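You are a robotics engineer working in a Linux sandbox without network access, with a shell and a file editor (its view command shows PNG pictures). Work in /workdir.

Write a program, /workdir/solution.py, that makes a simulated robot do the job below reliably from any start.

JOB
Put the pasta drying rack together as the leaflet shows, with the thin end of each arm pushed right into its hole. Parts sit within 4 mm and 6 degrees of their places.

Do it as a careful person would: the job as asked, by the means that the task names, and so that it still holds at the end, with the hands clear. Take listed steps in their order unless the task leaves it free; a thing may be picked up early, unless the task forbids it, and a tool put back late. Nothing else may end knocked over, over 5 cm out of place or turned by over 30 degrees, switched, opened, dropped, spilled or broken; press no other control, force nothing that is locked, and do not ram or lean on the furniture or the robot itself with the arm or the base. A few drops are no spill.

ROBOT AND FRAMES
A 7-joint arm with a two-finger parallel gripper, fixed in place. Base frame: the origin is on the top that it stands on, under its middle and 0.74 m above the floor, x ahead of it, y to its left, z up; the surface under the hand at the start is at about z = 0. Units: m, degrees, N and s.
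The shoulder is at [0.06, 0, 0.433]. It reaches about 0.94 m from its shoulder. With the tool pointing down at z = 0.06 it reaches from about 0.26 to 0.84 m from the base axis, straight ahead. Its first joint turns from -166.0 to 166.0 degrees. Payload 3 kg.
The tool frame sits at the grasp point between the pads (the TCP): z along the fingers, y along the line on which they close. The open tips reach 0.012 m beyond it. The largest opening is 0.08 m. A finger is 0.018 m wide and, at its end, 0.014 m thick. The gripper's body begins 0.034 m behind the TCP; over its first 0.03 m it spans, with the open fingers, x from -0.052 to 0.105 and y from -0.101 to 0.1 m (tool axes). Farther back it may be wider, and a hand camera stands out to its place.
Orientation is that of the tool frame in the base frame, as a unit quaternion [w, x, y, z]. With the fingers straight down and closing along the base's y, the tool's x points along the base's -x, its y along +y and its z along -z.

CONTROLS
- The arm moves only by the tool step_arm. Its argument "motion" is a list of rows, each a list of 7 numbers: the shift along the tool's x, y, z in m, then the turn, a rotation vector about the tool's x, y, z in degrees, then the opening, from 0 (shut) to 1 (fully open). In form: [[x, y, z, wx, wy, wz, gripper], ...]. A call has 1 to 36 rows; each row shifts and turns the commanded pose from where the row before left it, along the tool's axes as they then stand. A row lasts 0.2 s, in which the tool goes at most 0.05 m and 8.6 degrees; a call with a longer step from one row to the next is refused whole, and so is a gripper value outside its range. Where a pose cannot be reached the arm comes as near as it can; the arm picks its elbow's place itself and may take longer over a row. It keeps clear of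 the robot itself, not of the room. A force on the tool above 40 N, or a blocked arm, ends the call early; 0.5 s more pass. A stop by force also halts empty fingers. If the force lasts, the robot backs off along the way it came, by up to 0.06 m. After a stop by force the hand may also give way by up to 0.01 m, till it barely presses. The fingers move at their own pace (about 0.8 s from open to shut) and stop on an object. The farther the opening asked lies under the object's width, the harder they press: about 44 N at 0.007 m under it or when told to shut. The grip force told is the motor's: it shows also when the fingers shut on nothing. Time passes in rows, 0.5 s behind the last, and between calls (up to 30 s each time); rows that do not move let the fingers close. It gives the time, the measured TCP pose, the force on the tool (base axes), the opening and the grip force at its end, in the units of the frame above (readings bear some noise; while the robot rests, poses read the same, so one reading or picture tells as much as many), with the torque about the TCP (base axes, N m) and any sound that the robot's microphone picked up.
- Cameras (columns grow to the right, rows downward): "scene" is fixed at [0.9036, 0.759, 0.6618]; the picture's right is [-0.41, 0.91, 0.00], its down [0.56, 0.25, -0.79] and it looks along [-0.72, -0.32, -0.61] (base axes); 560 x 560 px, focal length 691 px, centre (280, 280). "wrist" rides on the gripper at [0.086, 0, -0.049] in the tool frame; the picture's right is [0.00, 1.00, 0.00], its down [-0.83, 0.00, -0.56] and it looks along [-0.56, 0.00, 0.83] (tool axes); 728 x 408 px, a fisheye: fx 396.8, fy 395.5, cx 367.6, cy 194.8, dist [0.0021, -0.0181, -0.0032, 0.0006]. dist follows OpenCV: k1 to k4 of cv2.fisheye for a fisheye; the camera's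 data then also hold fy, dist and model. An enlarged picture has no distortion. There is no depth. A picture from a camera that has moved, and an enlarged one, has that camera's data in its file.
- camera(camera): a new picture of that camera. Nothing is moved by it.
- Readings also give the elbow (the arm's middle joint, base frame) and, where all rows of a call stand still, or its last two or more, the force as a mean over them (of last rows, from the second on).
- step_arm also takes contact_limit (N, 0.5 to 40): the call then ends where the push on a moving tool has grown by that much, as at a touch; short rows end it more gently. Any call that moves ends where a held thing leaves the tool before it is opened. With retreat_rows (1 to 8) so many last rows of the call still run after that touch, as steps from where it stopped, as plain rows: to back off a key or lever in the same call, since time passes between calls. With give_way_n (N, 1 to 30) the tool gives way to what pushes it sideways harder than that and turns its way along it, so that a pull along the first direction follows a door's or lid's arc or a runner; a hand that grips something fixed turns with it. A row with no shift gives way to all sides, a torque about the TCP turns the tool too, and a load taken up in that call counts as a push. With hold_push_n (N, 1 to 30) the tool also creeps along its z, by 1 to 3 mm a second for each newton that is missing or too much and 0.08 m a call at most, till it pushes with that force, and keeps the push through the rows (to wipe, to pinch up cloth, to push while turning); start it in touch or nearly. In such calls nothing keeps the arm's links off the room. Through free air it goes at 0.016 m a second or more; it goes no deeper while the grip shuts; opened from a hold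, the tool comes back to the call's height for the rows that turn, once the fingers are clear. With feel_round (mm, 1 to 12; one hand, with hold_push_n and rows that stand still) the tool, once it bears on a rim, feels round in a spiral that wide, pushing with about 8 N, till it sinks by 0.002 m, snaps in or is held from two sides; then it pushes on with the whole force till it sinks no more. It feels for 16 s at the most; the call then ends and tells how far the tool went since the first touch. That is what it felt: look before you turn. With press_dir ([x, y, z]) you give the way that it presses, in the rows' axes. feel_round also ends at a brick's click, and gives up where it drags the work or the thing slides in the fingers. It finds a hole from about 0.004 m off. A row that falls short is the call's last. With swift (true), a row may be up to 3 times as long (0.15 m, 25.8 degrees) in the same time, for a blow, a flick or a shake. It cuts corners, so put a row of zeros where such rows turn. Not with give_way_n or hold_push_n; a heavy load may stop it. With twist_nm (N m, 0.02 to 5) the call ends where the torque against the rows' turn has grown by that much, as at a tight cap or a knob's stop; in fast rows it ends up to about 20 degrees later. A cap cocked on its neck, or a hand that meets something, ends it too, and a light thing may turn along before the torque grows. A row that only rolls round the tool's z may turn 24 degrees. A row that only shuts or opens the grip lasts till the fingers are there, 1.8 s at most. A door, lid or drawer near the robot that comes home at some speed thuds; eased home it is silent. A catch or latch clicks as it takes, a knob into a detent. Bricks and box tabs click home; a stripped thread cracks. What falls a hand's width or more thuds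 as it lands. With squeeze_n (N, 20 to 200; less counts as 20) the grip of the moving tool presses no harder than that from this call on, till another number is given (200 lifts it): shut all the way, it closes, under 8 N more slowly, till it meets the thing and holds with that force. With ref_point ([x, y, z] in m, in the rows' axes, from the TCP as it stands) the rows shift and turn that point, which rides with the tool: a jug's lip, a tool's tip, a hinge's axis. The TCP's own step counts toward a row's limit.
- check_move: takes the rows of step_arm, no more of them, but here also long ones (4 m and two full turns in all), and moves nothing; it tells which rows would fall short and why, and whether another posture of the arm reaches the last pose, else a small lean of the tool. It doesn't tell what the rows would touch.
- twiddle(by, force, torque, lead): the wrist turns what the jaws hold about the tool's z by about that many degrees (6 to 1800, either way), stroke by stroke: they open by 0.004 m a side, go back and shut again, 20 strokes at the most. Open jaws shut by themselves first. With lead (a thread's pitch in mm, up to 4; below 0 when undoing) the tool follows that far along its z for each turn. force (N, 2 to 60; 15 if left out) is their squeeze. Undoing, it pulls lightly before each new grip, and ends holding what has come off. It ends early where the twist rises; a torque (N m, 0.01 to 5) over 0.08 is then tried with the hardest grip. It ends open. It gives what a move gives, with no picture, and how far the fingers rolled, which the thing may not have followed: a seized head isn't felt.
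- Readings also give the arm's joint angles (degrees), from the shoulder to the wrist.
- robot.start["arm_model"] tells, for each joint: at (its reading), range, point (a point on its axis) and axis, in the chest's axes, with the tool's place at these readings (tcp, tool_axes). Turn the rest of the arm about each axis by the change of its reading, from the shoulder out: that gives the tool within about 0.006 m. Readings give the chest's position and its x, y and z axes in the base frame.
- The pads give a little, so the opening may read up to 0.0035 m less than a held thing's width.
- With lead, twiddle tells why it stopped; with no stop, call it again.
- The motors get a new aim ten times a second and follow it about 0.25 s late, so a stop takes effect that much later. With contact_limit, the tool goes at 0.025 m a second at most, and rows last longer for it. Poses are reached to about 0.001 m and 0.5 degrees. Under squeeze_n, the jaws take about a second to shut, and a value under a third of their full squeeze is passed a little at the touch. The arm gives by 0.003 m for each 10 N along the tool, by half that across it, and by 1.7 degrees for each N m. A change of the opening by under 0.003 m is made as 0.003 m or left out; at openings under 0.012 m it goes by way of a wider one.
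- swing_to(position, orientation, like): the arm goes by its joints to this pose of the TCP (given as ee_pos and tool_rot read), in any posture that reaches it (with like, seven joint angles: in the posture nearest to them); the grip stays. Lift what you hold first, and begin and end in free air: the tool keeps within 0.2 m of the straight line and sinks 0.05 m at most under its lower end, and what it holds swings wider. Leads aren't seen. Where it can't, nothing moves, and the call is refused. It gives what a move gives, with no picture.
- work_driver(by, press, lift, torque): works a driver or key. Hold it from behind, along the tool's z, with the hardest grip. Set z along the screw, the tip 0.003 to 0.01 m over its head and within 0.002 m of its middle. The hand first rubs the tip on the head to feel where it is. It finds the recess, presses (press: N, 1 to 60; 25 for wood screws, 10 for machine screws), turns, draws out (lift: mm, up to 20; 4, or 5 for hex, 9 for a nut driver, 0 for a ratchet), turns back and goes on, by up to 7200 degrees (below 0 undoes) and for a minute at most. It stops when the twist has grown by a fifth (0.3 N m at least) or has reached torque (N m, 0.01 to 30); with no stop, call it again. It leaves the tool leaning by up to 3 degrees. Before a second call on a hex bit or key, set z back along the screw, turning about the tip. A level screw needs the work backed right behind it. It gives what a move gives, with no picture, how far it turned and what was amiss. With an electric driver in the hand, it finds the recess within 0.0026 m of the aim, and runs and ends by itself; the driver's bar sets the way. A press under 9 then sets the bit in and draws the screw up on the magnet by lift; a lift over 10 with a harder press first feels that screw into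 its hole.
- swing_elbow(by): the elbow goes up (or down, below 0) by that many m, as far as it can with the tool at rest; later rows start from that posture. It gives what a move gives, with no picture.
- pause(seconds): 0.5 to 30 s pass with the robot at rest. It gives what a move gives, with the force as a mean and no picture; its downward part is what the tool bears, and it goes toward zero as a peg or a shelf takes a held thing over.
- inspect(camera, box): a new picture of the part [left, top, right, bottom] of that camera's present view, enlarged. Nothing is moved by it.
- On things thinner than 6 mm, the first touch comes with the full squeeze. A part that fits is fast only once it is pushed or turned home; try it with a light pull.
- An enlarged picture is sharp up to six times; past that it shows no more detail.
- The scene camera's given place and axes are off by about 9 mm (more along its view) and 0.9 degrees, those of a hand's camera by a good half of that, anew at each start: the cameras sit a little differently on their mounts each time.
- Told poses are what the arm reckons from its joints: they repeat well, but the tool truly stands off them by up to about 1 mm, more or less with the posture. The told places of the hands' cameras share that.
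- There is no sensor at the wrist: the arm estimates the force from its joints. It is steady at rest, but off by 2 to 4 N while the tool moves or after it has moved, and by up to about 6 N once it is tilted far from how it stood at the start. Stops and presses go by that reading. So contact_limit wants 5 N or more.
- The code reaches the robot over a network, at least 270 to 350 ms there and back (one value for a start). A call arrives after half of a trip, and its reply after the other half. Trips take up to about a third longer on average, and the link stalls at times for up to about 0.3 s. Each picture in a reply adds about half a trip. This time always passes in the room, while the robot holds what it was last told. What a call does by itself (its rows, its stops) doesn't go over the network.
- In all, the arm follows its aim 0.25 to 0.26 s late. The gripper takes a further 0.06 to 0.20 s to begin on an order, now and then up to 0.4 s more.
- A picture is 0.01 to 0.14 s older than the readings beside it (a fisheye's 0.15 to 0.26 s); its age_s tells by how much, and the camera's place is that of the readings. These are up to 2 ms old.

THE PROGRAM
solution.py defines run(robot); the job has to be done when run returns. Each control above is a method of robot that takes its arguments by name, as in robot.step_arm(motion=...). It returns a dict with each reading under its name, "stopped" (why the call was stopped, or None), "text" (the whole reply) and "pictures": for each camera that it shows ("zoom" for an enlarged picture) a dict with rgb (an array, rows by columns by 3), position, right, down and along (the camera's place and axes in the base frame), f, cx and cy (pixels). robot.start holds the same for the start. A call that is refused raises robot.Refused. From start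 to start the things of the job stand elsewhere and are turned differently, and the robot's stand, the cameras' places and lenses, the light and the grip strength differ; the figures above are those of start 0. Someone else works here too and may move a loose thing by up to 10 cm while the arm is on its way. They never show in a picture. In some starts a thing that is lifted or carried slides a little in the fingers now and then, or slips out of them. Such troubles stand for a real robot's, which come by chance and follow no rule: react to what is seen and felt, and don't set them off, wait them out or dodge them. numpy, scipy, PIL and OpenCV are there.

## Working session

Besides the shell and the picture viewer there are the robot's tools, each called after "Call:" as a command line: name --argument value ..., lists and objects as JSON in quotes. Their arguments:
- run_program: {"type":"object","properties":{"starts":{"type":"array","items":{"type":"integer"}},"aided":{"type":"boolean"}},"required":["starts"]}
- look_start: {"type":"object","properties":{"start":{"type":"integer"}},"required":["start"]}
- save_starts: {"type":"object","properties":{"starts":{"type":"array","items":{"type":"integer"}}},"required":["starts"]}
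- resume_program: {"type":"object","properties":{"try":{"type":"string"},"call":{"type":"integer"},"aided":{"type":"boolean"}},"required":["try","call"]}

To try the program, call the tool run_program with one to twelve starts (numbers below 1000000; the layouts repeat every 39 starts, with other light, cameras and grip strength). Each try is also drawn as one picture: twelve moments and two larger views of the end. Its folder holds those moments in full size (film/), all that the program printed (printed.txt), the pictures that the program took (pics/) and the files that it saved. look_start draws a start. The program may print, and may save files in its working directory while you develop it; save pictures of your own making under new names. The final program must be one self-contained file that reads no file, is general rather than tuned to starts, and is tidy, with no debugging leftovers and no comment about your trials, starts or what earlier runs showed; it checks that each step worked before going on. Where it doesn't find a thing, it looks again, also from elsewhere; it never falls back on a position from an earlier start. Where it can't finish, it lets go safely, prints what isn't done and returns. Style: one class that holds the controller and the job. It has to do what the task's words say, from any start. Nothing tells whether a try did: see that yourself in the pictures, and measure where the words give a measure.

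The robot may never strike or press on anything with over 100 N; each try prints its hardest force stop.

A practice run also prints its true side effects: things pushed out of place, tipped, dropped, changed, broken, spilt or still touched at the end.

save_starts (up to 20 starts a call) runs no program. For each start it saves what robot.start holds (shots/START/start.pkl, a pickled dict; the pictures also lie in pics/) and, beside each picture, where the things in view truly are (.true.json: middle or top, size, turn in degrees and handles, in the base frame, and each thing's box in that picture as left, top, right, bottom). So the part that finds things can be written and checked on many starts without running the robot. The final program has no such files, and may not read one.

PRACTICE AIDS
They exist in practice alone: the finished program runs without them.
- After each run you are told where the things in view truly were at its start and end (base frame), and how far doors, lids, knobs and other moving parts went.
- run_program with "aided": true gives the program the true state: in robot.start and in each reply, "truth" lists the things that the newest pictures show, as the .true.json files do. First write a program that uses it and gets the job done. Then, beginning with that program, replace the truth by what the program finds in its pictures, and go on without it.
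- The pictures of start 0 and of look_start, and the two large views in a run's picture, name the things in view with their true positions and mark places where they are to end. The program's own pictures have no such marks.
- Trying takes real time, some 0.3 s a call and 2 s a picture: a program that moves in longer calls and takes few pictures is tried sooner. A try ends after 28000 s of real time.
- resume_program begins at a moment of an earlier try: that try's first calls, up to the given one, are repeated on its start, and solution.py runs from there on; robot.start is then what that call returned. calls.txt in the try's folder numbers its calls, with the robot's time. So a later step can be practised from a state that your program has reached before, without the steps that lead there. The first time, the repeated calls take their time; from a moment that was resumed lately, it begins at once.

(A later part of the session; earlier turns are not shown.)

```bash
cd /workdir && cat src/d_find.py src/e_stock.py
```

```text
    # ---- Finding things by their colours ----

    def along_sight(self, picture, points, height):
        """The points slid along their lines of sight to that height."""
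        eye = self.eye(picture)[:3, 3]
        return eye + (points - eye) * (eye[2] - height) / (eye[2] - points[..., 2:])

    def chart(self, picture, frame, reach, cell, boxes=()):
        """Maps of how much a square on a level plane looks like table, board, pale and dark wood and cloth."""
        side = np.arange(-round(reach / cell), round(reach / cell) + 1) * cell
        points = apply(frame, np.dstack([*np.meshgrid(side, side), np.zeros((len(side),) * 2)]))
        pixels = np.float32(self.project(picture, apply(np.linalg.inv(self.eye(picture)), points)))
        shown = self.in_sight(picture, self.along_sight(picture, points.reshape(-1, 3), 0), boxes)
        sample = np.log(picture['smooth'][::4, ::4].reshape(-1, 3) + 2)
        low, high = np.percentile(sample[:, 1], [55, 85])
        white = np.median(sample[(sample[:, 1] >= low) & (sample[:, 1] <= high)], axis=0)
        tint = np.log(cv2.remap(picture['smooth'], pixels[..., 0], pixels[..., 1], cv2.INTER_LINEAR) + 2) - white
        red, green, blue = tint.transpose(2, 0, 1)
        warmth = red - blue
        wood = ramp(warmth, 0.15, 0.3) * ramp(green - blue, 0.08, 0.16) * ramp(red - green, -0.1, 0)
        pale = ramp(green + 4 * (2 * green - red - blue), -0.6, -0.2)
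        maps = [ramp(np.abs(warmth), 0.2, 0.1) * ramp(green, -0.6, -0.35),
                ramp(warmth, -0.06, -0.14) * ramp(green, -1.5, -1.1) * ramp(green - blue, 0.1, 0),
                wood * pale, wood * (1 - pale), ramp(green - red, 0.1, 0.2) * ramp(green - blue, 0.05, 0.15)]
        return np.float32(np.dstack(maps) * shown.reshape(*green.shape, 1))

    @staticmethod
    def search(maps, cell, pattern, angles):
        """How well a pattern matches the maps at each cell, and at which angle it does best."""
        reach = max(np.hypot(*np.abs(np.reshape(box, (2, 2))).max(1)) for box, _ in pattern)
        x, y = np.meshgrid(*[np.arange(-int(reach / cell) - 1, int(reach / cell) + 2) * cell] * 2)
        best, best_angle = np.full(maps.shape[:2], -np.inf), np.zeros(maps.shape[:2])
        for angle in angles:
            c, s = np.cos(np.radians(angle)), np.sin(np.radians(angle))
            u, v, kernel = c * x + s * y, c * y - s * x, 0
            for (left, right, near, far), weights in pattern:
                inside = ramp(np.minimum(np.minimum(u - left, right - u), np.minimum(v - near, far - v)),
                              -cell / 2, cell / 2)
                kernel += np.float32(inside[..., None] / inside.sum() * weights)
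            score = sum(cv2.filter2D(maps[..., k], -1, kernel[..., k], borderType=cv2.BORDER_CONSTANT)
                        for k in range(4) if kernel[..., k].any())
            best_angle[score > best], best = angle, np.maximum(score, best)
        return best, best_angle

    def matches(self, kind, picture, frame, reach, boxes=()):
        """Where round a frame a thing's pattern matches, best first. The poses' x runs along the pattern's."""
        height, cell, angles = SEARCHES[kind]
        frame = frame @ shift(Z * height)
        score, angle = self.search(self.chart(picture, frame, reach, cell, boxes), cell, PATTERNS[kind], angles)
        rows, columns = np.nonzero((score >= cv2.dilate(score, np.ones((5, 5)))) & (score > 0.5))
        middle = len(score) // 2
        return [frame @ shift((c - middle) * cell, (r - middle) * cell, 0) @ turn(Z, angle[r, c])
                for r, c in sorted(zip(rows, columns), key=lambda spot: -score[spot])]

    def floors(self, point):
        """The heights of what a part may be resting on at a point, the likeliest first."""
        x, y, _ = apply(np.linalg.inv(self.board), point)
        on_foot = 'foot' in self.parts and np.abs(
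            apply(np.linalg.inv(self.parts['foot']), point)[:2]).max() < FOOT_HALF + 0.015
        outside = max(abs(x) - BOARD_HALF[0], abs(y) - BOARD_HALF[1])
        options = [(BOARD_TOP + FOOT_HEIGHT, on_foot), (RAIL_TOP, 0.12 < abs(x) < 0.31 and -0.15 < y < 0.06),
                   (BOARD_TOP, outside < 0.015), (0, outside > -0.015)]
        return [height for height, possible in options if possible]

    def lays(self, picture, match, radius, half):
        """How a bar may lie whose pattern matched there, as middle and direction.

        Either it is level, or one end is down and the other just so high that it clears what is under it.
        """
        middle, along = match[:3, 3], match[:3, 0]
        lays = [(self.along_sight(picture, middle, floor + radius), along) for floor in self.floors(middle)]
        spots = np.linspace(-half, half, 30)
        lays = [(at, way) for at, way in lays if self.room((at + spots[:, None] * way).T[None], radius, self.rails()) > -0.004]
        pale = self.chart(picture, match, 0.16, 0.002)[80, :, 2] > 0.3
        run = np.flatnonzero(np.cumsum(~pale) == np.sum(~pale[:81]))
        ends = middle + 0.002 * (run[[0, -1], None] - 79.5) * along
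        props = [(self.board, (*BOARD_HALF, BOARD_TOP), 0)] + self.rails() + self.boxes(
            [(kind, place) for kind, place in self.things()
             if kind == 'foot' or np.linalg.norm((middle_of(kind, place) - middle)[:2]) > 0.02])
        for low, high in (ends, ends[::-1]) if len(run) > 30 else ():
            for floor in self.floors(low):
                start = self.along_sight(picture, low, floor + radius)
                ways = unit(self.along_sight(picture, high, start[2] + np.arange(0, 0.12, 0.003)[:, None]) - start)
                first = np.argmax(self.room(start[:, None] + ways[..., None] * (spots + half), radius, props) > -0.002)
                lays += [(start + half * ways[first], ways[first])] * int(first > 0)
        return lays

    def guesses(self, kind, picture, match):
        """The poses that a thing may have whose pattern matched there."""
        middle, along = match[:3, 3], match[:3, 0]
        if kind in ('board', 'foot'):
            return [axes(middle * [1, 1, 0] + Z * BOARD_TOP * (kind == 'foot'), along, Z)]
        if kind == 'head':
            return [axes(self.along_sight(picture, middle, floor + 0.028) - 0.028 * Z, along, Z) @ turn(Z, yaw)
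                    for floor in self.floors(middle) for yaw in (0, 15, 30)]
        if kind == 'post':
            return [axes(at, Z, way) for at, way in self.lays(picture, match, POST_HALF, POST_REACH)]
        return [axes(at, Z, sign * way) @ shift(Z * ARM_LENGTH / 2)
                for at, way in self.lays(picture, match, ARM_RADIUS, ARM_LENGTH / 2) for sign in (1, -1)]

    def best_fit(self, kind, guesses, pictures, reach, spread, boxes=()):
        """Of the fits from several guesses, the likeliest first, the one that explains most, and its support."""
        fits = [self.fit([(kind, guess, spread)], pictures, reach, boxes)[0] for guess in guesses]
        merits = [(support - 0.35 - 0.002 * rank) * count for rank, (_, support, count) in enumerate(fits)]
        return fits[np.argmax(merits)][:2] if fits else (None, 0)

    def fit_lying(self, kind, guesses, pictures, reach, boxes=()):
        """The best fit of a loose part: flat on what is known to be under it, unless it clearly lies otherwise."""
        if kind not in ('post', 'arm'):
            return self.best_fit(kind, guesses, pictures, reach, SPREADS[kind], boxes)
        flat = self.best_fit(kind, [guess for guess in guesses if abs(guess[2, 2]) < 0.02], pictures, reach,
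                             SPREADS[kind], boxes)
        free = flat if flat[1] > 0.75 else self.best_fit(kind, guesses, pictures, reach, SPREADS['aslant'], boxes)
        if free[1] < flat[1] + 0.08:
            return flat
        height, tilt = middle_of(kind, free[0])[2], abs(free[0][2, 2]) * ARM_LENGTH / 2
        differs = flat[0] is None or abs(height - middle_of(kind, flat[0])[2]) + tilt > 0.007
        return free if differs and height - tilt > 0.001 else flat

    def spot(self, kind, pictures, count=1):
        """Finds up to so many more parts of a kind."""
        found = []
        for picture in pictures:
            known = [(k, place) for k, place in self.things() if kind != 'foot' and (k != 'foot' or kind == 'head')]
            masks = self.boxes(known + [(kind, place) for place in found], 0.002)
            masks.append((self.board @ LEAFLET_BOX[0], LEAFLET_BOX[1], -0.01))
            matches = [match for match in self.matches(kind, picture, self.board @ shift(0, -0.1, 0), 0.6, masks)
                       if TABLE_Y[0] < apply(np.linalg.inv(self.board), match[:3, 3])[1] < TABLE_Y[1]]
            for match in matches[:count + 3]:
                place, support = self.fit_lying(kind, self.guesses(kind, picture, match), pictures, 0.006,
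                                                self.boxes(known))
                others = [middle_of(k, other) for k, other in known + [(kind, place) for place in found] if k == kind]
                if (support > 0.5 and not self.is_phantom(kind, place)
                        and all(np.linalg.norm(middle_of(kind, place) - other) > 0.006 for other in others)):
                    found.append(place)
                if len(found) == count:
                    return found
        return found

    def view(self, target, distance, facing, spread=180, lean=0):
        """Moves so that the wrist camera sees a point from that distance, if it can.

        The camera's side of the hand points toward `facing`, give or take `spread`, and
        the line of sight leans that way by about `lean`.
        """
        sight = self.wrist[:3, 3] + distance * turn(Y, -SIGHT)[:3, 2]
        poses, costs = [], []
        for yaw, pitch, bank in itertools.product(range(-150, 181, 30), (0, -15, 12), (0, -15, 15, -30, 30)):
            if abs(yaw) <= spread or (spread == 0 and yaw == 180):
                down = turn(Z, facing + yaw) @ turn(X, 180)
                poses.append([shift(target) @ down @ turn(X, bank) @ turn(Y, SIGHT + lean + pitch) @ shift(-sight)])
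                costs.append(abs(pitch) / 20 + abs(bank) / 25 + (abs(yaw) / 120 if 0 < spread < 180 else 0))
        return self.go(poses, costs, least=0.02) is not None

    # ---- Taking stock ----

    def find_board(self):
        """Finds the board roughly, from the scene camera or else by looking round with the hand."""
        for bearing in (None, None, 0, 50, -50, 100, -100):
            if bearing is None:
                picture = self.keep(self.robot.camera(camera='scene')['pictures']['scene'], mounted=False)
            elif self.view(apply(turn(Z, bearing), 0.5 * X), 0.55, bearing, 0):
                picture = self.picture()
            for match in self.matches('board', picture, np.eye(4), 1.0)[:1]:
                self.board = self.guesses('board', picture, match)[0]
                return
        raise RuntimeError('The board with the parts is nowhere to be seen.')

    def outlooks(self):
        """Pictures of the board and the table round it, from one side after another."""
        for x, y, distance, facing, leeway in OUTLOOKS:
            if self.view(apply(self.board, (x, y, 0.02)), distance, heading(self.board[:3, 0]) + facing, leeway):
                yield self.picture()

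    def map_table(self, pictures):
        """Notes where the table is bare, and puts boxes round the cloth as round a steep heap."""
        maps = np.max([self.chart(picture, self.board, 0.5, 0.01) for picture in pictures], axis=0)
        self.bare = maps[..., 0]
        cloth = np.uint8(maps[..., 4] > np.maximum(self.bare, 0.5))
        depth = 0.01 * cv2.distanceTransform(cv2.morphologyEx(cloth, cv2.MORPH_CLOSE, np.ones((5, 5))), cv2.DIST_L2, 3)
        if depth.max() > 0.07:
            self.cloth = []
            for inset, height in ((0.015, 0.015), (0.04, 0.05), (0.065, 0.09)):
                middle, size, angle = cv2.minAreaRect(np.float32(np.argwhere(depth > inset)[:, ::-1] * 0.01 - 0.5))
                self.cloth.append((shift(middle, 0) @ turn(Z, angle), (size[0] / 2, size[1] / 2, height), 0.015))

    def calibrate(self, pictures, things, reach):
        """Fits the board, some parts and the wrist camera's seat to the same pictures."""
        things = [('board', self.board)] + things
        fits = self.fit([(kind, place, SPREADS[kind]) for kind, place in things], pictures, reach, calibrate=True)
        self.board = fits[0][0]
        if fits[0][1] < 0.45:
            self.board, self.mount = None, np.eye(4)
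            raise RuntimeError("The board isn't where it seemed to be.")

    def missing(self):
        """How many of each kind are not accounted for."""
        kinds = [kind for kind, _ in self.things() + ([self.held] if self.held else [])]
        return {kind: count - kinds.count(kind) for kind, count in KIT.items() if kinds.count(kind) < count}

    def take_stock(self):
        """Finds all parts, first where they were, looking from more and more sides while one is missing."""
        fresh = self.board is None
        if fresh:
            self.find_board()
        if not self.held:
            self.set_opening(FULL_OPENING)
        outlooks = self.outlooks()
        pictures = list(itertools.islice(outlooks, 3))
        if fresh and pictures:
            for match in self.matches('board', pictures[0], self.board, 0.45)[:1]:
                self.board = self.guesses('board', pictures[0], match)[0]
            self.calibrate(pictures, [], 0.025)
        while not self.place_foot(pictures[:4]):
            further = next(outlooks, None)
            if further is None:
                raise RuntimeError("The foot can't be found.")
            pictures.insert(0, further)
        trusted = self.source is None or self.check_rack()
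        for kind, place in self.things():
            if self.is_loose(kind, place):
                seen, support = self.fit_lying(kind, [place], pictures[:4], 0.003, self.others(place))
                self.move_part(kind, place, seen if support > 0.5 and not self.is_phantom(kind, seen) else None)
        while True:
            for kind, count in self.missing().items():
                for place in self.spot(kind, pictures[:4], count):
                    self.move_part(kind, None, place)
            further = next(outlooks, None) if self.missing() else None
            if further is None:
                break
            pictures.insert(0, further)
        if fresh:
            self.calibrate(pictures[:4], self.things(), 0.003)
        self.map_table(pictures)
        self.stale = not trusted

    def is_phantom(self, kind, place):
        """Whether close looks have twice failed to show a part that seemed to lie there."""
        return sum(np.linalg.norm(middle_of(kind, place) - miss) < 0.015 for miss in self.not_seen) > 1

    def is_loose(self, kind, place):
        return any(place is arm for arm in self.loose_arms) if kind == 'arm' else kind not in self.fixed | {'foot'}

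    def others(self, place):
        """The boxes of the parts that may hide the one at that place."""
        return self.boxes([(kind, other) for kind, other in self.things() if other is not place and kind != 'foot'])

    def place_foot(self, pictures):
        """Finds the foot; what is fixed to it goes with it. Returns whether it was seen."""
        for found in self.spot('foot', pictures):
            turned = heading((np.linalg.inv(self.parts.get('foot', found)) @ found)[:3, 0])
            self.parts['foot'] = found @ turn(Z, -90 * round(turned / 90))
            self.parts.update({kind: self.home(kind) for kind in self.fixed})
            return True
        return False

    def measure_head(self, picture, hole=None):
        """The head's pose on the post, which has some play, and how well it fits the picture.

        A picture of one hole's face doesn't tell the head's height, and there it may be pushed far along that hole.
        """
        home = self.home('head')
        head = self.parts['head'] if 'head' in self.fixed else home
        grid = [np.array([x, y, 0]) for x, y in itertools.product((0, 1, -1), repeat=2)]
        if hole is None:
            head, offsets = shift(Z * (home[2, 3] - head[2, 3])) @ head, [0.004 * way for way in grid]
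        else:
            offsets = [0.003 * k * turn(Z, 45 * hole)[:3, 0] for k in sorted(range(-4, 5), key=abs)]
        masks = self.boxes([('arm', self.seat(filled) @ shift(-PIN * Z)) for filled in self.filled])
        for reach in (0.002, 0.0006, 0.0006):
            spread = (0.003, 0.003, 0.0007 if hole is None and reach < 0.001 else 0.0001, 0.1, 0.1, 2)
            head, support = self.best_fit('head', [head @ shift(way) for way in offsets], [picture], reach, spread, masks)
            top, offsets = apply(head, Z * HEAD_HEIGHT), [0.0012 * way for way in grid]
            head = axes(top, head[:3, 0], top - self.post_pivot()) @ shift(-Z * HEAD_HEIGHT)
        return head, support

    def measure_post(self, picture):
        return self.best_fit('post', [self.home('post')], [picture], 0.003, (0.002, 0.002, 0.0005, 0.5, 0.5, 1))

    def post_pivot(self):
        return apply(self.parts['foot'], Z * (FOOT_HEIGHT - TENON / 2))

    def shoulder_gap(self, picture, hole):
        """How far an arm's shoulder stands off the head: the first edge on the way in that is too sharp for a shadow."""
        outs, angles = np.arange(0.016, -0.0005, -0.0001), np.radians(np.arange(-70, 71, 2))
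        skin = apply(self.seat(hole, 0), np.dstack(np.broadcast_arrays(
            ARM_RADIUS * np.cos(angles), ARM_RADIUS * np.sin(angles), -PIN - outs[:, None])))
        pixels = np.float32(self.project(picture, apply(np.linalg.inv(self.eye(picture)), skin)))
        shade = np.log(5 + cv2.remap(picture['smooth'], pixels[..., 0], pixels[..., 1], cv2.INTER_LINEAR))
        shown = self.in_sight(picture, skin.reshape(-1, 3), self.boxes([('head', self.parts['head'])], 0.0004))
        shown = shown.reshape(len(outs), -1)
        bend = (np.abs(shade[8:] - 2 * shade[4:-4] + shade[:-8]).mean(2) * shown[8:] * shown[:-8]).mean(1)
        return outs[8 + np.argmax(bend > 0.19)] if bend.max() > 0.19 else 0.0

    def measure_arm(self, picture, hole):
        """How far the arm of a hole stands out of it, and how well it fits the picture."""
        out = self.shoulder_gap(picture, hole)
        return out, self.best_fit('arm', [self.seat(hole, -SAG * out, out)], [picture], 0.002,
                                  SPREADS['in hole'], self.boxes([('head', self.parts['head'])], 0.0005))[1]

    def check_rack(self):
        """Looks at what stands on the foot, and from further sides while less is seen than should be there.

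        Returns whether the look can be trusted; a held arm may hide what seems to be gone.
        """
        top = apply(self.home('head'), Z * HOLE_HEIGHT)
        fixed, standing_out = set(), {}
        for leeway in (180, 60, 60):
            moved = self.view(top, 0.2, heading(self.tool[:3, 0]) + 120, leeway, 0 if 'head' in self.fixed else 20)
            if not moved and leeway == 180:
                raise RuntimeError("The rack can't be looked at.")
            picture = self.zoom(top + 0.06 * np.array([X, -X, Y, -Y, 0.2 * Z, -Z]))
            head, support = self.measure_head(picture)
            if support > HEAD_SEEN:
                fixed, self.parts['head'] = {'post', 'head'}, head
                for hole in range(8):
                    out, support = self.measure_arm(picture, hole)
                    if support > 0.6:
                        standing_out[hole] = out
            elif self.measure_post(picture)[1] > 0.8:
                fixed.add('post')
            if fixed >= self.fixed and set(standing_out) >= self.filled:
                break
        else:
            if self.held:
                return False
        self.fixed, self.filled, self.standing_out = fixed, set(standing_out), standing_out
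        if fixed:
            self.parts['post'] = self.home('post')
        return True
```

```bash
cd /workdir && cat src/f_hands.py
```

```text
    # ---- Picking up and laying down ----

    @staticmethod
    def grips(kind, any_way=False):
        """Ways to take a part, as (tool's pose above it, tool's pose on it, cost) in the part's frame.

        The wrist camera faces the end that goes in. With any_way, an arm may be taken
        as it can only be laid elsewhere.
        """
        def shallow(pitch):
            """How far short of an arm's axis the tool stays so that the fingertips just clear what it lies on."""
            return 0.012 + (0.009 * np.sin(np.radians(abs(pitch))) - 0.0043) / np.cos(np.radians(pitch))

        if kind == 'head':
            holds = [(turn(Z, 45 * k) @ shift(Z * (HEAD_HEIGHT - 0.016)) @ turn(X, 180), pitch, 0, abs(pitch) / 15)
                     for k in range(8) for pitch in (0, 12, -12, 24, -24)]
        elif kind == 'post':
            holds = [(axes(-end * back * Z, end * Z, -X) @ turn(X, roll), pitch, short,
                      abs(roll) / 10 + abs(back - 0.021) * 30 + abs(pitch - 24) / 20 + short * 50)
                     for end, back, roll, pitch, short in itertools.product(
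                         (1, -1), (0.021, 0.006, 0.036), (0, 4, -4, 8, -8), (24, 14), (0.003, 0.006))]
        elif any_way:
            holds = [(axes(-back * Z, end * Z, -X) @ turn(X, roll), pitch, shallow(pitch),
                      abs(roll) / 20 + abs(back - 0.085) * 10 + abs(pitch - 10) / 40)
                     for end, back, roll, pitch in itertools.product(
                         (1, -1), (0.085, 0.066, 0.106, 0.024, 0.156), (0, 12, -12, 24, -24), (10, -8, 28, 44, 60))]
        else:
            holds = [(axes(-back * Z, Z, -X) @ turn(X, roll), pitch, short,
                      abs(roll) / 25 + (0.066 - back) * 40 + abs(pitch - 18) / 30 + short * 100)
                     for back, roll, pitch in itertools.product((0.066, 0.045), (0, 10, -10, 20, -20), (18, 4, 30, -10))
                     for short in (0.003, 0.006, shallow(pitch))]
        rise = 0.07 if kind == 'head' else 0.055
        return [(frame @ shift(-rise * Z) @ turn(Y, pitch) @ shift(-short * Z),
                 frame @ turn(Y, pitch) @ shift(-short * Z), cost) for frame, pitch, short, cost in holds]

    def move_part(self, kind, old, new):
        """Notes that a loose part lies at another place; None stands for the hand."""
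        if kind == 'arm':
            self.loose_arms = [arm for arm in self.loose_arms if arm is not old] + [new] * (new is not None)
        elif new is None:
            del self.parts[kind]
        else:
            self.parts[kind] = new

    def look_closely(self, kind, place, in_hole):
        """Where a part lies that the hand hovers over. An arm may have rolled, or lie the other way round."""
        pictures, boxes, guesses = [self.picture()], self.others(place), [place]
        lying_arm = kind == 'arm' and not in_hole
        if lying_arm:
            guesses += [place @ shift(0, aside, 0) for aside in (0.005, -0.005, 0.01, -0.01)]
            guesses += self.guesses(kind, pictures[0], axes(middle_of(kind, place), place[:3, 2], Z))[::2]
        seen, support = self.fit_lying(kind, guesses, pictures, 0.004, boxes)
        if lying_arm and support > 0.4:
            ways = seen, seen @ shift(-ARM_LENGTH * Z) @ turn(X, 180)
            guesses = [way @ shift(0.005 * k * Z) for k in sorted(range(-5, 6), key=abs) for way in ways]
            seen, support = self.fit_lying(kind, guesses, pictures, 0.003, boxes)
        if support < 0.5:
            self.not_seen.append(middle_of(kind, place))
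            raise RuntimeError(f"The {kind} isn't where it was.")
        self.move_part(kind, place, seen)
        return seen

    def take_hold(self, kind, place, grips, in_hole=False):
        """Grips a loose part, unless a close look shows that it lies otherwise. Returns whether it could get there."""
        costs = [cost + 4 * sum(np.abs((place @ on - failed) * [1, 1, 1, 8]).max() < 0.1 for failed in self.failed_grips)
                 for _, on, cost in grips]
        for opening in (OPENINGS[kind], WIDTHS[kind] + 0.006):
            number = self.go([[place @ above, place @ on] for above, on, _ in grips], costs,
                             opening=opening, travel=opening)
            if number is not None:
                break
        else:
            return False
        above, on, _ = grips[number]
        seen = self.look_closely(kind, place, in_hole)
        distance, angle = gap(seen @ on, place @ on)
        if distance > 0.005 or angle > 6:
            return True
        self.failed_grips.append(seen @ on)
        self.glide(seen @ above)
        self.touch(seen @ on)
        if gap(self.tool, seen @ on)[0] > 0.003:
            self.glide(seen @ above)
            raise RuntimeError(f'Something is in the way to the {kind}.')
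        self.set_opening(0)
        if not -0.004 < self.width - WIDTHS[kind] < 0.002:
            self.set_opening(opening)
            self.glide(seen @ above)
            raise RuntimeError(f"The {kind} isn't between the fingers as it should be.")
        self.failed_grips.pop()
        self.move_part(kind, seen, None)
        self.held = kind, self.squared(kind, np.linalg.inv(self.tool) @ seen)
        self.source, self.way_out, self.misfits = self.tool @ self.held[1], seen @ above, 0
        return True

    def pick(self, kind, place, grips):
        """Goes to a loose part and picks it up. Returns whether it could get there."""
        reached = self.take_hold(kind, place, grips)
        if self.held:
            lifted = shift(0.008 * Z) @ self.aim
            self.run_rows([lifted] + between(lifted, self.way_out, 0.015, 4))
        return reached

    @staticmethod
    def squared(kind, grip):
        """A part's pose in the tool frame once the pads have centred it and turned it flat."""
        middle, along = grip[:3, 3] * [1, 0, 1], grip[:3, 2] * [1, 0, 1]
        if kind == 'head':
            return axes(middle, X, along)
        return axes(middle, -Z, along * np.sign(along[0]) if kind == 'post' else along)

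    def measure_load(self, picture):
        """Notes how the held part now sits in the fingers."""
        (kind, grip), hand = self.held, self.hand_in(picture)
        pivot = {'arm': (0.005, 0.0007, 0.003, 0.4, 5, 0), 'post': (0.003, 0.002, 0, 1, 3, 0.3),
                 'head': (0.003, 0.001, 0.002, 0.4, 3, 0.5)}[kind]
        swings = [turn(Y, angle) for angle in sorted(range(-36, 37, 4), key=abs)]
        slides = [np.eye(4)] + [shift(size * way) for size in (0.004, -0.004, 0.009, -0.009) for way in (X, Z)]
        for slips in (slides[:1], swings + slides, slides, swings):
            seen, support = self.best_fit(kind, [hand @ slip @ grip for slip in slips], [dict(picture, load=None)],
                                          0.002, pivot)
            if support > 0.85:
                break
            grip = np.linalg.inv(hand) @ seen if len(slips) > 1 else grip
        if support < 0.55:
            raise RuntimeError(f"It isn't clear how the {kind} sits in the fingers.")
        for _ in range(3 if kind == 'arm' else 1):
            seen = self.fit([(kind, seen, pivot)], [dict(picture, load=None)], 0.0006)[0][0]
        self.held = picture['load'] = kind, np.linalg.inv(hand) @ seen

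    def carrying(self, place):
        """The tool's pose that brings the held part to that place."""
        return place @ np.linalg.inv(self.held[1])

    def let_go(self, away):
        """Opens the fingers and draws them back to that pose."""
        kind, self.held = self.held[0], None
        self.set_opening(OPENINGS[kind])
        self.glide(away, 0.015)

    def free_spots(self):
        """Places on the bare table from which an arm can go into the rack however full that is, with their costs.

        A place costs more the more of the others it takes up.
        """
        def line(arm):
            return apply(np.linalg.inv(self.board) @ arm, np.linspace(0 * Z, -ARM_LENGTH * Z, 9))[:, :2]

        def crowds(arm, lines):
            return cdist(np.reshape(lines, (-1, 2)), line(arm)).reshape(-1, 9 * 9).min(1) < 0.044

        bare = cv2.erode(self.bare, np.ones((5, 5))) > 0.5
        taken, spots = [line(arm) for arm in self.loose_arms], []
        for x, y, way in itertools.product(np.arange(-8, 9) * 0.045, np.arange(4) * 0.045 - 0.34, range(0, 360, 45)):
            spot = self.board @ shift(x, y, ARM_RADIUS) @ turn(Z, way) @ axes(X * ARM_LENGTH / 2, Z, X)
            column, row = np.round(line(spot) / 0.01 + 50).astype(int).T
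            if row.min() > 13 and bare[row, column].all() and not crowds(spot, taken).any():
                spots.append(spot)
        grips = [grip for grip in self.grips('arm') if grip[1][1, 1] ** 2 > 0.999 and grip[1][0, 3] > 0.007][:4]
        hole_costs = np.array(list(self.hole_costs(grips).values()))
        usable = []
        for spot, (numbers, costs, barred) in zip(spots, self.ways_to_take(spots, grips)):
            costs = (costs + hole_costs[:, numbers])[:, ~barred.any(1)].min(1, initial=RELAY_COST)
            if costs.min() < RELAY_COST:
                usable.append((spot, costs.mean()))
        usable = sorted(usable, key=lambda option: option[1])[:40]
        lines = [line(spot) for spot, _ in usable]
        return [(spot, cost + 6 * crowds(spot, lines).mean()) for spot, cost in usable]

    def set_aside(self):
        """Lays the held part down: an arm on the bare table, anything else where it came from."""
        kind = self.held[0]
        spots = self.free_spots() if kind == 'arm' and 'head' in self.fixed else []
        options = [(spot @ turn(Z, roll), cost + abs(roll) / 12) for spot, cost in spots for roll in (0, 12, -12)]
        options.append((self.source, 2 * RELAY_COST))
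        strokes = [[shift(rise * Z) @ self.carrying(spot) for rise in (0.05, 0.008)] for spot, _ in options]
        number = self.go(strokes, [cost for _, cost in options], opening=OPENINGS[kind], least=-0.001)
        if number is None:
            raise RuntimeError(f'There is no room to lay the {kind} down.')
        with contextlib.suppress(RuntimeError):
            self.measure_load(self.picture())
        spot = options[number][0]
        self.glide(shift(0.02 * Z) @ self.carrying(spot))
        self.touch(shift(-0.001 * Z) @ self.carrying(spot))
        self.let_go(self.aim @ shift(-0.05 * Z))
        self.move_part(kind, None, axes(spot[:3, 3], Z, spot[:3, 2]) if kind != 'head' else axes(spot[:3, 3], spot[:3, 0], Z))
```

```bash
cd /workdir && cat src/g_job.py; cat dev/x.py; cat dev/mk.sh; ls dev tools
```

```text
    # ---- The post and the head ----

    def press_on(self, seat, pokes):
        """Lowers the held part onto its seat, trying at each of the offsets. Returns whether it came to bear there."""
        for x, y in pokes:
            target = self.carrying(seat @ shift(x, y, 0))
            self.glide(shift(0.036 * Z) @ target, 0.01)
            self.glide(shift(-0.012 * Z) @ target, 0.002, contact_limit=9)
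            if -0.009 < self.tool[2, 3] - target[2, 3] < 0.011:
                self.glide(shift(Z * (self.tool[2, 3] - self.aim[2, 3])) @ self.aim, 0.002)
                return True
            self.glide(shift(0.036 * Z) @ target, 0.01)
        self.glide(shift(0.07 * Z) @ target, 0.01)
        return False

    def over_seat(self, seats):
        """Carries the held part over the handiest of several equal seats, and returns that."""
        strokes = [[shift(rise * Z) @ self.carrying(seat) for rise in (0.075, 0.035, 0)] for seat in seats]
        number = self.go(strokes, [0] * len(seats), opening=OPENINGS[self.held[0]])
        if number is None:
            raise RuntimeError(f"The {self.held[0]} can't be brought to its place.")
        return seats[number]

    def centre_camera(self):
        """The pads centre what they hold, so an offset that shows there is the camera's. Far views stay as they are."""
        aside = 1.25 * self.held[1][1, 3]
        self.mount = self.mount @ nudge([-aside, 0, 0, 0, aside / 0.35, 0])

    def feel_end(self, seat):
        """Touches the foot beside its socket to learn where the held post ends, which the camera can't see."""
        target = self.carrying(shift(Z * TENON) @ seat @ shift(0.02, 0, 0))
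        self.glide(shift(0.03 * Z) @ target, 0.01)
        if self.glide(shift(-0.035 * Z) @ target, 0.002, contact_limit=9):
            raise RuntimeError("The post doesn't reach down to the foot.")
        self.held = 'post', self.held[1] @ shift(Z * (self.tool[2, 3] - target[2, 3]))
        self.glide(shift(0.012 * Z) @ self.aim, 0.006)

    def mount_post(self):
        """Step 2: the post goes into the foot."""
        foot, taken = self.parts['foot'], self.held
        if self.view(middle_of('foot', foot), 0.28, 0):
            picture = self.picture()
            self.measure_load(picture)
            self.centre_camera()
            self.held = taken
            foot, support = self.fit_lying('foot', [foot], [picture], 0.003)
            if support < 0.6:
                raise RuntimeError("The foot isn't where it was.")
            self.parts['foot'] = foot
        seat = self.over_seat([self.home('post') @ turn(Z, 90 * k) @ turn(X, 180) for k in range(4)])
        self.measure_load(self.zoom(apply(self.tool @ self.held[1], [-0.02 * Z, 0.07 * Z]), 0.02))
        slid = np.linalg.norm(apply(self.held[1], POST_REACH * Z) - apply(taken[1], POST_REACH * Z)) > 0.004
        self.held = ('post', self.squared(*self.held)) if slid else taken
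        self.feel_end(seat)
        if not self.press_on(seat, POKES):
            raise RuntimeError("The post didn't go into the foot.")
        self.leave_on_rack()

    def leave_on_rack(self):
        """Lets go of the post or the head and looks whether it stays."""
        kind = self.held[0]
        self.fixed.add(kind)
        self.parts[kind] = self.home(kind)
        self.let_go(self.aim @ shift(-0.055 * Z))
        self.check_rack()
        if kind not in self.fixed:
            raise RuntimeError(f"The {kind} didn't stay in its place.")

    def mount_head(self):
        """Step 3: the head goes onto the post. Its square socket fits one way in two."""
        for pokes, twist in itertools.product((POKES[:1], POKES[:5]), (0, 45)):
            seat = self.over_seat([self.home('head') @ turn(Z, 90 * k + twist) for k in range(4)])
            picture = self.picture()
            self.measure_load(picture)
            post, support = self.measure_post(picture)
            if support < 0.5:
                raise RuntimeError("The post isn't where it was.")
            lean = apply(post, Z * POST_REACH) - apply(self.home('post'), Z * POST_REACH)
            if self.press_on(shift(lean * [1, 1, 0]) @ seat, pokes):
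                self.leave_on_rack()
                return
        raise RuntimeError("The head didn't go onto the post.")

    # ---- The arms ----

    @staticmethod
    def open_holes(filled):
        """Steps 4 and 5: the holes square to the foot's sides come before the diagonal ones."""
        return [hole for hole in range(0, 8, 2) if hole not in filled] or [h for h in range(8) if h not in filled]

    def follow_head(self, picture, hole=None):
        """Measures where the head now leans to."""
        head, support = self.measure_head(picture, hole)
        if support < 0.6:
            raise RuntimeError("The head isn't where it was.")
        self.parts['head'] = head

    def face_picture(self, hole):
        return self.zoom(apply(self.seat(hole), [(0, 0.024, -0.035), (0, -0.024, -0.035), (0.01, 0, 0.01)]), 0.003)

    def insertion(self, hole, roll, grip):
        """The tool's poses with an arm's tip over the head, drawn back, before the hole, just in, further and past home."""
        return [shift(rise * Z) @ self.seat(hole, ENTRY_SLOPE, PIN - depth) @ turn(Z, roll) @ np.linalg.inv(grip)
                for depth, rise in ((0.042, 0.03), (-0.01, 0.03), (-0.007, 0), (0.007, 0), (0.011, 0), (PIN + 0.007, 0))]

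    def mount_arm(self):
        """The held arm goes into a hole, unless it has swung in the fingers so that another way is needed."""
        options, grip = list(itertools.product(self.open_holes(self.filled), ROLLS)), self.held[1]
        number = self.go([self.insertion(hole, roll, grip) for hole, roll in options],
                         [abs(roll) / 25 + 10 * (hole != self.next_hole) for hole, roll in options],
                         opening=OPENINGS['arm'], loaded=3)
        if number is None:
            raise RuntimeError("The arm can't be brought to a hole.")
        hole, roll = options[number]
        for rise in (0, -0.001, 0.001):
            picture = self.zoom(np.vstack([apply(self.parts['head'], SHAPES['head'][0]), self.tool[:3, 3]]), 0.006)
            self.measure_load(picture)
            if gap(grip, self.held[1])[1] > 6:
                return
            self.follow_head(picture)
            if self.enter(hole, roll, rise):
                self.push_home(hole)
                return
        raise RuntimeError("The arm didn't find its hole.")

    def eased(self, target, rise):
        """Poses that go to the target and there ease the held arm up and down, so that its pin doesn't bind."""
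        return between(self.aim, target, 0.002, 1) + [shift(rise * share * Z) @ target
                                                     for share in (0.5, 1, 1, 0.5, 0, -0.5, -1, -1, -0.5, 0)]

    def pin_depth(self, hole):
        """How far the held arm's pin is in a hole, wherever it has pushed the head; 0 if that doesn't show."""
        head, support = self.measure_head(self.face_picture(hole), hole)
        seat = head @ np.linalg.inv(self.parts['head']) @ self.seat(hole)
        return (np.linalg.inv(seat) @ self.tool @ self.held[1])[2, 3] + PIN if support > 0.6 else 0

    def enter(self, hole, roll, rise):
        """From over the head, sets the held arm's pin in a hole. Returns whether it went in, and else goes back.

        A pin that rests on the rim tips the post through its play, and the hole rises with that. A pin
        that the head follows on the way back is in after all.
        """
        over, back, before, just_in, further, _ = shift(rise * Z) @ self.insertion(hole, roll, self.held[1])
        self.run_rows(between(self.aim, back, 0.015, 4) + between(back, before, 0.01, 4) + [before])
        for target, enough in ((just_in, 0.0035), (shift(0.0015 * Z) @ further, 0.0035), (before, 0.001)):
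            self.run_rows(self.eased(target, 0.0015), contact_limit=9)
            if self.pin_depth(hole) > enough:
                return True
        self.run_rows(between(self.aim, back, 0.01, 4) + between(back, over, 0.015, 4) + [over])
        return False

    def push_home(self, hole):
        """Pushes the held arm in till the post has given all it can, lets go and looks how far in it is."""
        head = self.parts['head']
        twist = heading((np.linalg.inv(head) @ self.home('head'))[:3, 0])
        seat = head @ turn(Z, np.clip(twist, -2.5, 2.5)) @ np.linalg.inv(head) @ self.seat(hole, ENTRY_SLOPE)
        inward = unit(seat[:3, 2] * [1, 1, 0])
        pivot = apply(self.parts['foot'], Z * FOOT_HEIGHT) + POST_HALF * inward
        lean = np.degrees((head - self.home('head'))[:3, 3] @ inward / (head[2, 3] - pivot[2]))
        target = self.carrying(axes(seat[:3, 3], (self.tool @ self.held[1])[:3, 0], seat[:3, 2]))
        for angle, rise in ((1.3, 0.001), (1.9, 0.0015), (2.3, 0.002)):
            give = shift(pivot) @ turn(np.cross(Z, inward), angle - np.clip(lean - 0.5, 0, 1)) @ shift(-pivot)
            self.run_rows(self.eased(give @ target, rise), contact_limit=9)
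            if self.pin_depth(hole) > PIN - SEATED:
                break
        away = self.aim @ shift(-0.035 * Z)
        overhang = ((away @ self.wrist @ self.mount)[:3, 3] - seat[:3, 3]) @ inward + PIN
        self.let_go(shift(-inward * np.clip(overhang - 0.006, 0, 0.025)) @ away)
        self.filled.add(hole)
        picture = self.face_picture(hole)
        self.follow_head(picture, hole)
        out, support = self.measure_arm(picture, hole)
        if support < 0.6:
            raise RuntimeError("The arm didn't stay in its hole.")
        self.standing_out[hole] = out

    def push_again(self, hole):
        """Takes hold of an arm that stands out of its hole and pushes it home."""
        out = self.standing_out.pop(hole)
        arm = self.seat(hole, -SAG * out, out)
        self.filled.remove(hole)
        self.move_part('arm', None, arm)
        if not (self.take_hold('arm', arm, self.grips('arm'), in_hole=True) and self.held):
            raise RuntimeError("An arm that stands out can't be reached.")
        self.push_home(hole)

    def onward_costs(self, grips, strokes):
        """For each of several strokes of an arm, how awkward it is with each of the grips."""
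        held = np.array([self.squared('arm', np.linalg.inv(on)) for _, on, _ in grips])
        _, samples, groups = np.unique(held[:, 0].round(2), True, True, axis=0)
        costs = np.full((len(strokes), len(samples)), np.inf)
        strokes = [stroke @ grip for stroke in np.array(strokes) for grip in np.linalg.inv(held[samples])]
        for number, _, cost in self.choose(strokes, [0] * len(strokes), OPENINGS['arm'], loaded=0)[::-1]:
            costs.flat[number] = cost
        return costs[:, groups]

    def hole_costs(self, grips):
        """For each empty hole, how awkward it is to put an arm in with each of the grips."""
        filled, costs = self.filled, {}
        for hole in set(range(8)) - filled:
            self.filled = filled | {0, 2, 4, 6} if hole % 2 else filled
            by_roll = self.onward_costs(grips, [self.insertion(hole, roll, np.eye(4)) for roll in ROLLS])
            costs[hole] = (by_roll + np.abs(ROLLS)[:, None] / 25).min(0)
        self.filled = filled
        return costs

    def ways_to_take(self, arms, grips):
        """For each lying arm the grips that reach it: their numbers, their costs and which holes' arms would bar them."""
        strokes = np.array([[arm @ above, arm @ on] for arm in arms for above, on, _ in grips])
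        ranked = self.choose(strokes, [cost for *_, cost in grips] * len(arms), OPENINGS['arm'], 0.0015, loaded=0)
        if not ranked:
            return [(np.zeros(0, int), np.zeros(0), np.zeros((0, 8), bool))] * len(arms)
        numbers, first, costs = map(np.array, zip(*ranked))
        postures = np.vstack([first, self.solve(strokes[numbers, 1], first, 6, 0.05)[0]])
        room = [self.clearance(postures, OPENINGS['arm'], False, self.boxes([('arm', self.seat(hole))]))
                for hole in range(8)]
        barred = np.reshape(room, (8, 2, -1)).min(1).T < 0.014
        which, numbers = np.divmod(numbers, len(grips))
        return [(numbers[which == k], costs[which == k], barred[which == k]) for k in range(len(arms))]

    def schedule(self, grips, hole_costs):
        """Orders the loose arms and the holes so that the rack bars the way to as few arms as can be.

        Returns (arm, hole, whether the arm has first to be laid elsewhere) for each.
        """
        ways = [self.ways_to_take([arm], grips)[0] for arm in self.loose_arms]

        @functools.cache
        def step_cost(arm, hole, filled):
            numbers, costs, barred = ways[arm]
            costs = (costs + hole_costs[hole][numbers])[~barred[:, list(filled)].any(1)]
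            return costs.min(initial=RELAY_COST)

        @functools.cache
        def best(arms, filled):
            plans = []
            for arm, hole in itertools.product(arms, self.open_holes(filled)):
                cost, (rest_cost, rest) = step_cost(arm, hole, filled), best(arms - {arm}, filled | {hole})
                plans.append((cost + rest_cost, [(arm, hole, cost == RELAY_COST)] + rest))
            return min(plans, default=(0, []))

        plan = best(frozenset(range(len(ways))), frozenset(self.filled))[1]
        return [(self.loose_arms[arm], hole, barred) for arm, hole, barred in plan]

    def fetch_arm(self):
        """Picks up the next arm, or first one that couldn't be taken in its turn and has to be laid elsewhere."""
        def pick(arm, grips, onward):
            grips = [(above, on, cost + more) for (above, on, cost), more in zip(grips, onward) if more < np.inf]
            return grips and self.pick('arm', arm, grips)

        grips, any_grips = self.grips('arm'), self.grips('arm', any_way=True)
        hole_costs = self.hole_costs(grips)
        plan = self.schedule(grips, hole_costs)
        self.next_hole = None
        spots = self.free_spots() if any(barred for *_, barred in plan) else []
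        if spots:
            costs = self.onward_costs(any_grips, [[shift(0.05 * Z) @ spot, shift(0.008 * Z) @ spot] for spot, _ in spots])
            costs = (costs + [[cost] for _, cost in spots]).min(0)
            if any(pick(arm, any_grips, costs) for arm, _, barred in plan if barred):
                return
        for arm, hole, _ in plan:
            self.next_hole = hole if hole in self.open_holes(self.filled) else plan[0][1]
            if pick(arm, grips, hole_costs[self.next_hole]):
                return
        raise RuntimeError('No loose arm can be taken.')

    # ---- The job ----

    def advance(self):
        """Does the next piece of the job. Returns whether the rack is complete."""
        if self.stale and not (self.held and self.held[0] != 'arm'):
            self.take_stock()
        unseated = [hole for hole, out in self.standing_out.items() if out > SEATED]
        if self.held and (self.stale or self.misfits > 2 or not self.mountable()):
            self.set_aside()
        elif self.held:
            self.misfits += 1
            {'post': self.mount_post, 'head': self.mount_head, 'arm': self.mount_arm}[self.held[0]]()
        elif 'head' not in self.fixed:
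            kind = 'head' if 'post' in self.fixed else 'post'
            if kind not in self.parts or not self.pick(kind, self.parts[kind], self.grips(kind)):
                raise RuntimeError(f"The {kind} can't be taken.")
        elif unseated:
            self.push_again(unseated[0])
        elif len(self.filled) < 8:
            self.fetch_arm()
        else:
            self.check_rack()
            self.stale = len(self.filled) < 8
            return not self.stale and max(self.standing_out.values()) <= SEATED
        return False

    def mountable(self):
        """Whether the held part is the one that is due, and held so that it can go in."""
        kind, grip = self.held
        if kind == 'arm':
            return 'head' in self.fixed and self.next_hole is not None and np.linalg.norm(grip[:3, 3]) > 0.03
        return kind == 'post' or 'post' in self.fixed

    def give_up(self):
        """Lays down what is held, draws back and tells what is left to do."""
        try:
            if self.held:
                self.set_aside()
            if self.board is not None:
                self.view(self.board[:3, 3], 0.5, 0)
        except RuntimeError as setback:
            print(setback)
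        if self.held:
            self.glide(shift(-self.aim[2, 3] * Z) @ self.aim, 0.005, contact_limit=6)
            self.let_go(self.aim @ shift(-0.05 * Z))
        left = [f'the {kind} is not in place' for kind in ('post', 'head') if kind not in self.fixed]
        seated = sum(out <= SEATED for out in self.standing_out.values())
        print('Not done:', ', '.join(left + [f'{8 - seated} of the 8 arms are not seen right in their holes']) + '.')

    def build(self):
        """Works on till the rack is complete or many tries in a row have brought it no further."""
        furthest = tries = 0
        while tries < 40:
            try:
                if self.advance():
                    print('The rack is put together.')
                    return
                tries += 1
            except RuntimeError as setback:
                print(setback)
                self.stale = True
                tries += 3
            if len(self.fixed) + len(self.filled) > furthest:
                furthest, tries = len(self.fixed) + len(self.filled), 0
        self.give_up()


def run(robot):
    RackBuilder(robot).build()

import pickle, time, traceback, io
np.set_printoptions(precision=2,suppress=True,linewidth=160)
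inv=np.linalg.inv
def six(a,b):
    d=inv(a)@b; return np.r_[d[:3,3]*1e3,Rotation.from_matrix(d[:3,:3]).as_rotvec(degrees=True)]
class Wrap:
    def __init__(s,r,base=0): s.r=r; s.n=base; s.start=r.start; s.Refused=r.Refused; s.refused=[]; s.truth=[]
    def __getattr__(s,k):
        f=getattr(s.r,k)
        def g(**a):
            s.n+=1
            try: r=f(**a); s.truth.append((s.n,k,[(t['name'],t['centre'],t.get('yaw')) for t in r.get('truth',[]) if t['name'].startswith('rack')])) if isinstance(r,dict) and r.get('truth') else 0; return r
            except s.Refused as e: s.n-=1; s.refused.append((s.n,str(e)[:300])); raise
        return g
class Dev(RackBuilder):
    def __init__(s,robot,state=None):
        s.log=[]; s.states={}; s.t=0; s.lines=[]
        if state is None: super().__init__(Wrap(robot)); s.first=robot.start['arm_model'],robot.start['chest position']
        else:
            s.__dict__.update(state); s.robot=Wrap(robot,state['ncall']); s.log=[]; s.states={}; s.lines=[]
    def say(s,*a): s.lines.append('[%d %.0fs p%d] '%(s.robot.n,s.t,len(s.log))+' '.join(str(x) for x in a))
    def keep(s,p,mounted=True):
        p=super().keep(p,mounted); q={k:v for k,v in p.items() if k not in('smooth','rgb')}; q['jpg']=cv2.imencode('.png',p['rgb'])[1]; q['call']=s.robot.n; q['mount']=getattr(s,'mount',np.eye(4)); s.log.append(q); return p
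    def read(s,r):
        s.t=r['time']; snd=[l for l in r.get('text','').splitlines() if 'sound' in l or 'hear' in l]
        if r.get('stopped') or snd: s.say('   stop',(r.get('stopped') or '')[:70],'z %.1f'%(r['ee_pos'][2]*1e3),'F',r['ft_force'],'w',r['grip_width'],snd or '')
        return super().read(r)
    def best_fit(s,kind,guesses,pictures,reach,spread,boxes=()):
        r=super().best_fit(kind,guesses,pictures,reach,spread,boxes)
        import sys; who=sys._getframe(1).f_code.co_name
        if who=='fit_lying': who=sys._getframe(2).f_code.co_name
        if r[0] is None or who=='measure_head' and reach>0.001: s.second=False; return r
        if who=='measure_head' and not s.second: s.second=True; return r
        if r[1]>0.45 and who!='spot' or who not in('spot','measure_arm'): s.log[-1].setdefault('fits',[]).append((kind,r[0],r[1]))
        if who not in('spot','measure_arm'): s.say('   fit',who,kind,'%.2f'%r[1],six(guesses[0],r[0]).round(1))
        return r
    def measure_arm(s,p,h):
        r=super().measure_arm(p,h)
        if r[1]>0.4 or h in s.filled: s.say('   arm',h,'out %.1f sup %.2f'%(r[0]*1e3,r[1]))
        return r
    def shoulder_gap(s,p,h):
        import sys
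        r=super().shoulder_gap(p,h)
        if sys._getframe(1).f_code.co_name!='measure_arm': s.say('   gap',h,'%.1f'%(r*1e3))
        return r
    def pin_depth(s,h):
        r=super().pin_depth(h); s.say('   depth %.1f'%(r*1e3),'tip vs rest',(inv(s.seat(h))@s.tool@s.held[1])[:3,3].round(4)*1e3); return r
    def schedule(s,*a):
        r=super().schedule(*a); s.say('   plan',*['%s>%d%s'%(apply(inv(s.board),middle_of('arm',x))[:2].round(2),h,'*'*int(b)) for x,h,b in r]); return r
    def snapshot(s):
        s.ncall=s.robot.n; s.states[s.ncall]=pickle.dumps({k:v for k,v in s.__dict__.items() if k not in('robot','log','states','lines')})
    def advance(s):
        s.snapshot()
        try: return super().advance()
        except RuntimeError as e: s.say('SETBACK',e); print('[%d]'%s.robot.n,end=' '); raise
    def save(s):
        s.snapshot(); pickle.dump(s.robot.truth,open('truth.pkl','wb')); pickle.dump(s.log,open('log.pkl','wb')); pickle.dump(s.states,open('states.pkl','wb')); open('trace.txt','w').write('\n'.join(s.lines+['REFUSED %s %s'%r for r in s.robot.refused])+'\n')
def traced(name):
    def f(s,*a,**k):
        s.say(name,*[x for x in a if isinstance(x,(str,int))]); t=time.process_time()
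        r=getattr(RackBuilder,name)(s,*a,**k)
        if name=='take_stock': s.say('   stock',list(s.parts),len(s.loose_arms),'fixed',s.fixed,s.filled,'mount',six(np.eye(4),s.mount).round(1))
        if name=='take_hold': s.say('   held',r,s.width,s.held and six(np.eye(4),s.held[1]).round(0),apply(inv(s.board),middle_of(a[0],a[1])).round(3))
        if name=='feel_end': s.say('   grip',six(np.eye(4),s.held[1]).round(1))
        if name=='enter': s.say('   entered',r)
        return r
    setattr(Dev,name,f)
for n in 'take_stock take_hold set_aside mount_post mount_head mount_arm push_home push_again check_rack give_up press_on enter feel_end'.split():
    if hasattr(RackBuilder,n): traced(n)
def resume(robot,run,call):
    import glob
    return Dev(robot,pickle.loads(pickle.load(open(glob.glob('/workdir/runs/%s/states.pkl'%run)[0],'rb'))[call]))
def drive(b,f=None):
    try: (f or b.build)()
    except Exception: print(traceback.format_exc()[-1200:])
    finally: b.save(); print("refused",[n for n,_ in b.robot.refused],"calls",b.robot.n,'time',b.t,'cpu %.0f'%time.process_time())
def tr(b,label=''):
    r=b.robot.camera(camera='scene'); b.scene=r['pictures']['scene']; T=r['truth']
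    f=[t for t in T if t['name']=='rack foot'][0]; c=np.array(f['centre']); out=[]
    for t in T:
        if t['name'] in('rack head','rack arm') and t['centre'][2]>0.1:
            v=np.array(t['centre'])-c; out.append('%s r%.1f@%.0f z%.0f %s'%(t['name'][5],np.hypot(*v[:2])*1e3,heading(v),t['centre'][2]*1e3,t['foot_top_z'] if 'arm' in t['name'] else t['yaw']))
    print(label,*out)
def szoom(b,P,size):
    c=b.scene; v=np.array(P)-c['position']; z=v@c['along']; u=v@c['right']/z*c['f']+c['cx']+14; w=v@c['down']/z*c['f']+c['cy']; h=size/2/z*c['f']
    u=np.clip(u,h,560-h); w=np.clip(w,h,560-h); b.keep(b.robot.inspect(camera='scene',box=[float(x) for x in(u-h,w-h,u+h,w+h)])['pictures']['zoom'])
_rr=RackBuilder.run_rows
def run_rows(s,poses,**o):
    r=_rr(s,poses,**o)
    if getattr(Dev,'VERB',0): s.say('      rows',len(poses),r,'err',six(poses[-1],s.tool).round(1))
    return r
Dev.run_rows=run_rows
_sw=RackBuilder.swing
def swing(s,p):
    n=len(s.robot.refused); q=s.joints.copy(); r=_sw(s,p)
    if len(s.robot.refused)>n: s.say('   refusedswing',np.degrees(q).round(),np.degrees(p).round(),s.tool[:3,3].round(3),s.forward(p[None])[0][0][:3,3].round(3))
    if getattr(Dev,'VERB',0): s.say('      swing',r,'err',six(s.aim,s.tool).round(1))
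    return r
Dev.swing=swing
cd /workdir; cat src/*.py dev/x.py dev/$1.py > solution.py
dev:
base.py
cal9.py
drop.py
e1.py
e10.py
e11.py
e12.py
e2.py
e3.py
e4.py
e5.py
e6.py
e7.py
e8.py
e9.py
f1.py
f2.py
f3.py
full.py
g1.py
g2.py
kin.py
mk.sh
vis.py
x.py

tools:
bd.py
cal1.py
cal2.py
can.py
cl.py
cmp.py
col.py
col2.py
dry.py
ed.py
en.py
env.py
feas.py
fs.py
gap.py
gapset.py
hand.py
hd.py
hole.py
hs.py
hset.py
hull.py
ih.py
ih2.py
ih3.py
k1.py
lat.py
lc.py
leaf.py
lg.py
lm.py
m.py
mont.py
off.py
ov.py
roll.py
sch.py
sm.py
sp.py
st.py
st2.py
summ.py
top.py
tru.py
why.py
why2.py
yaw.py
```

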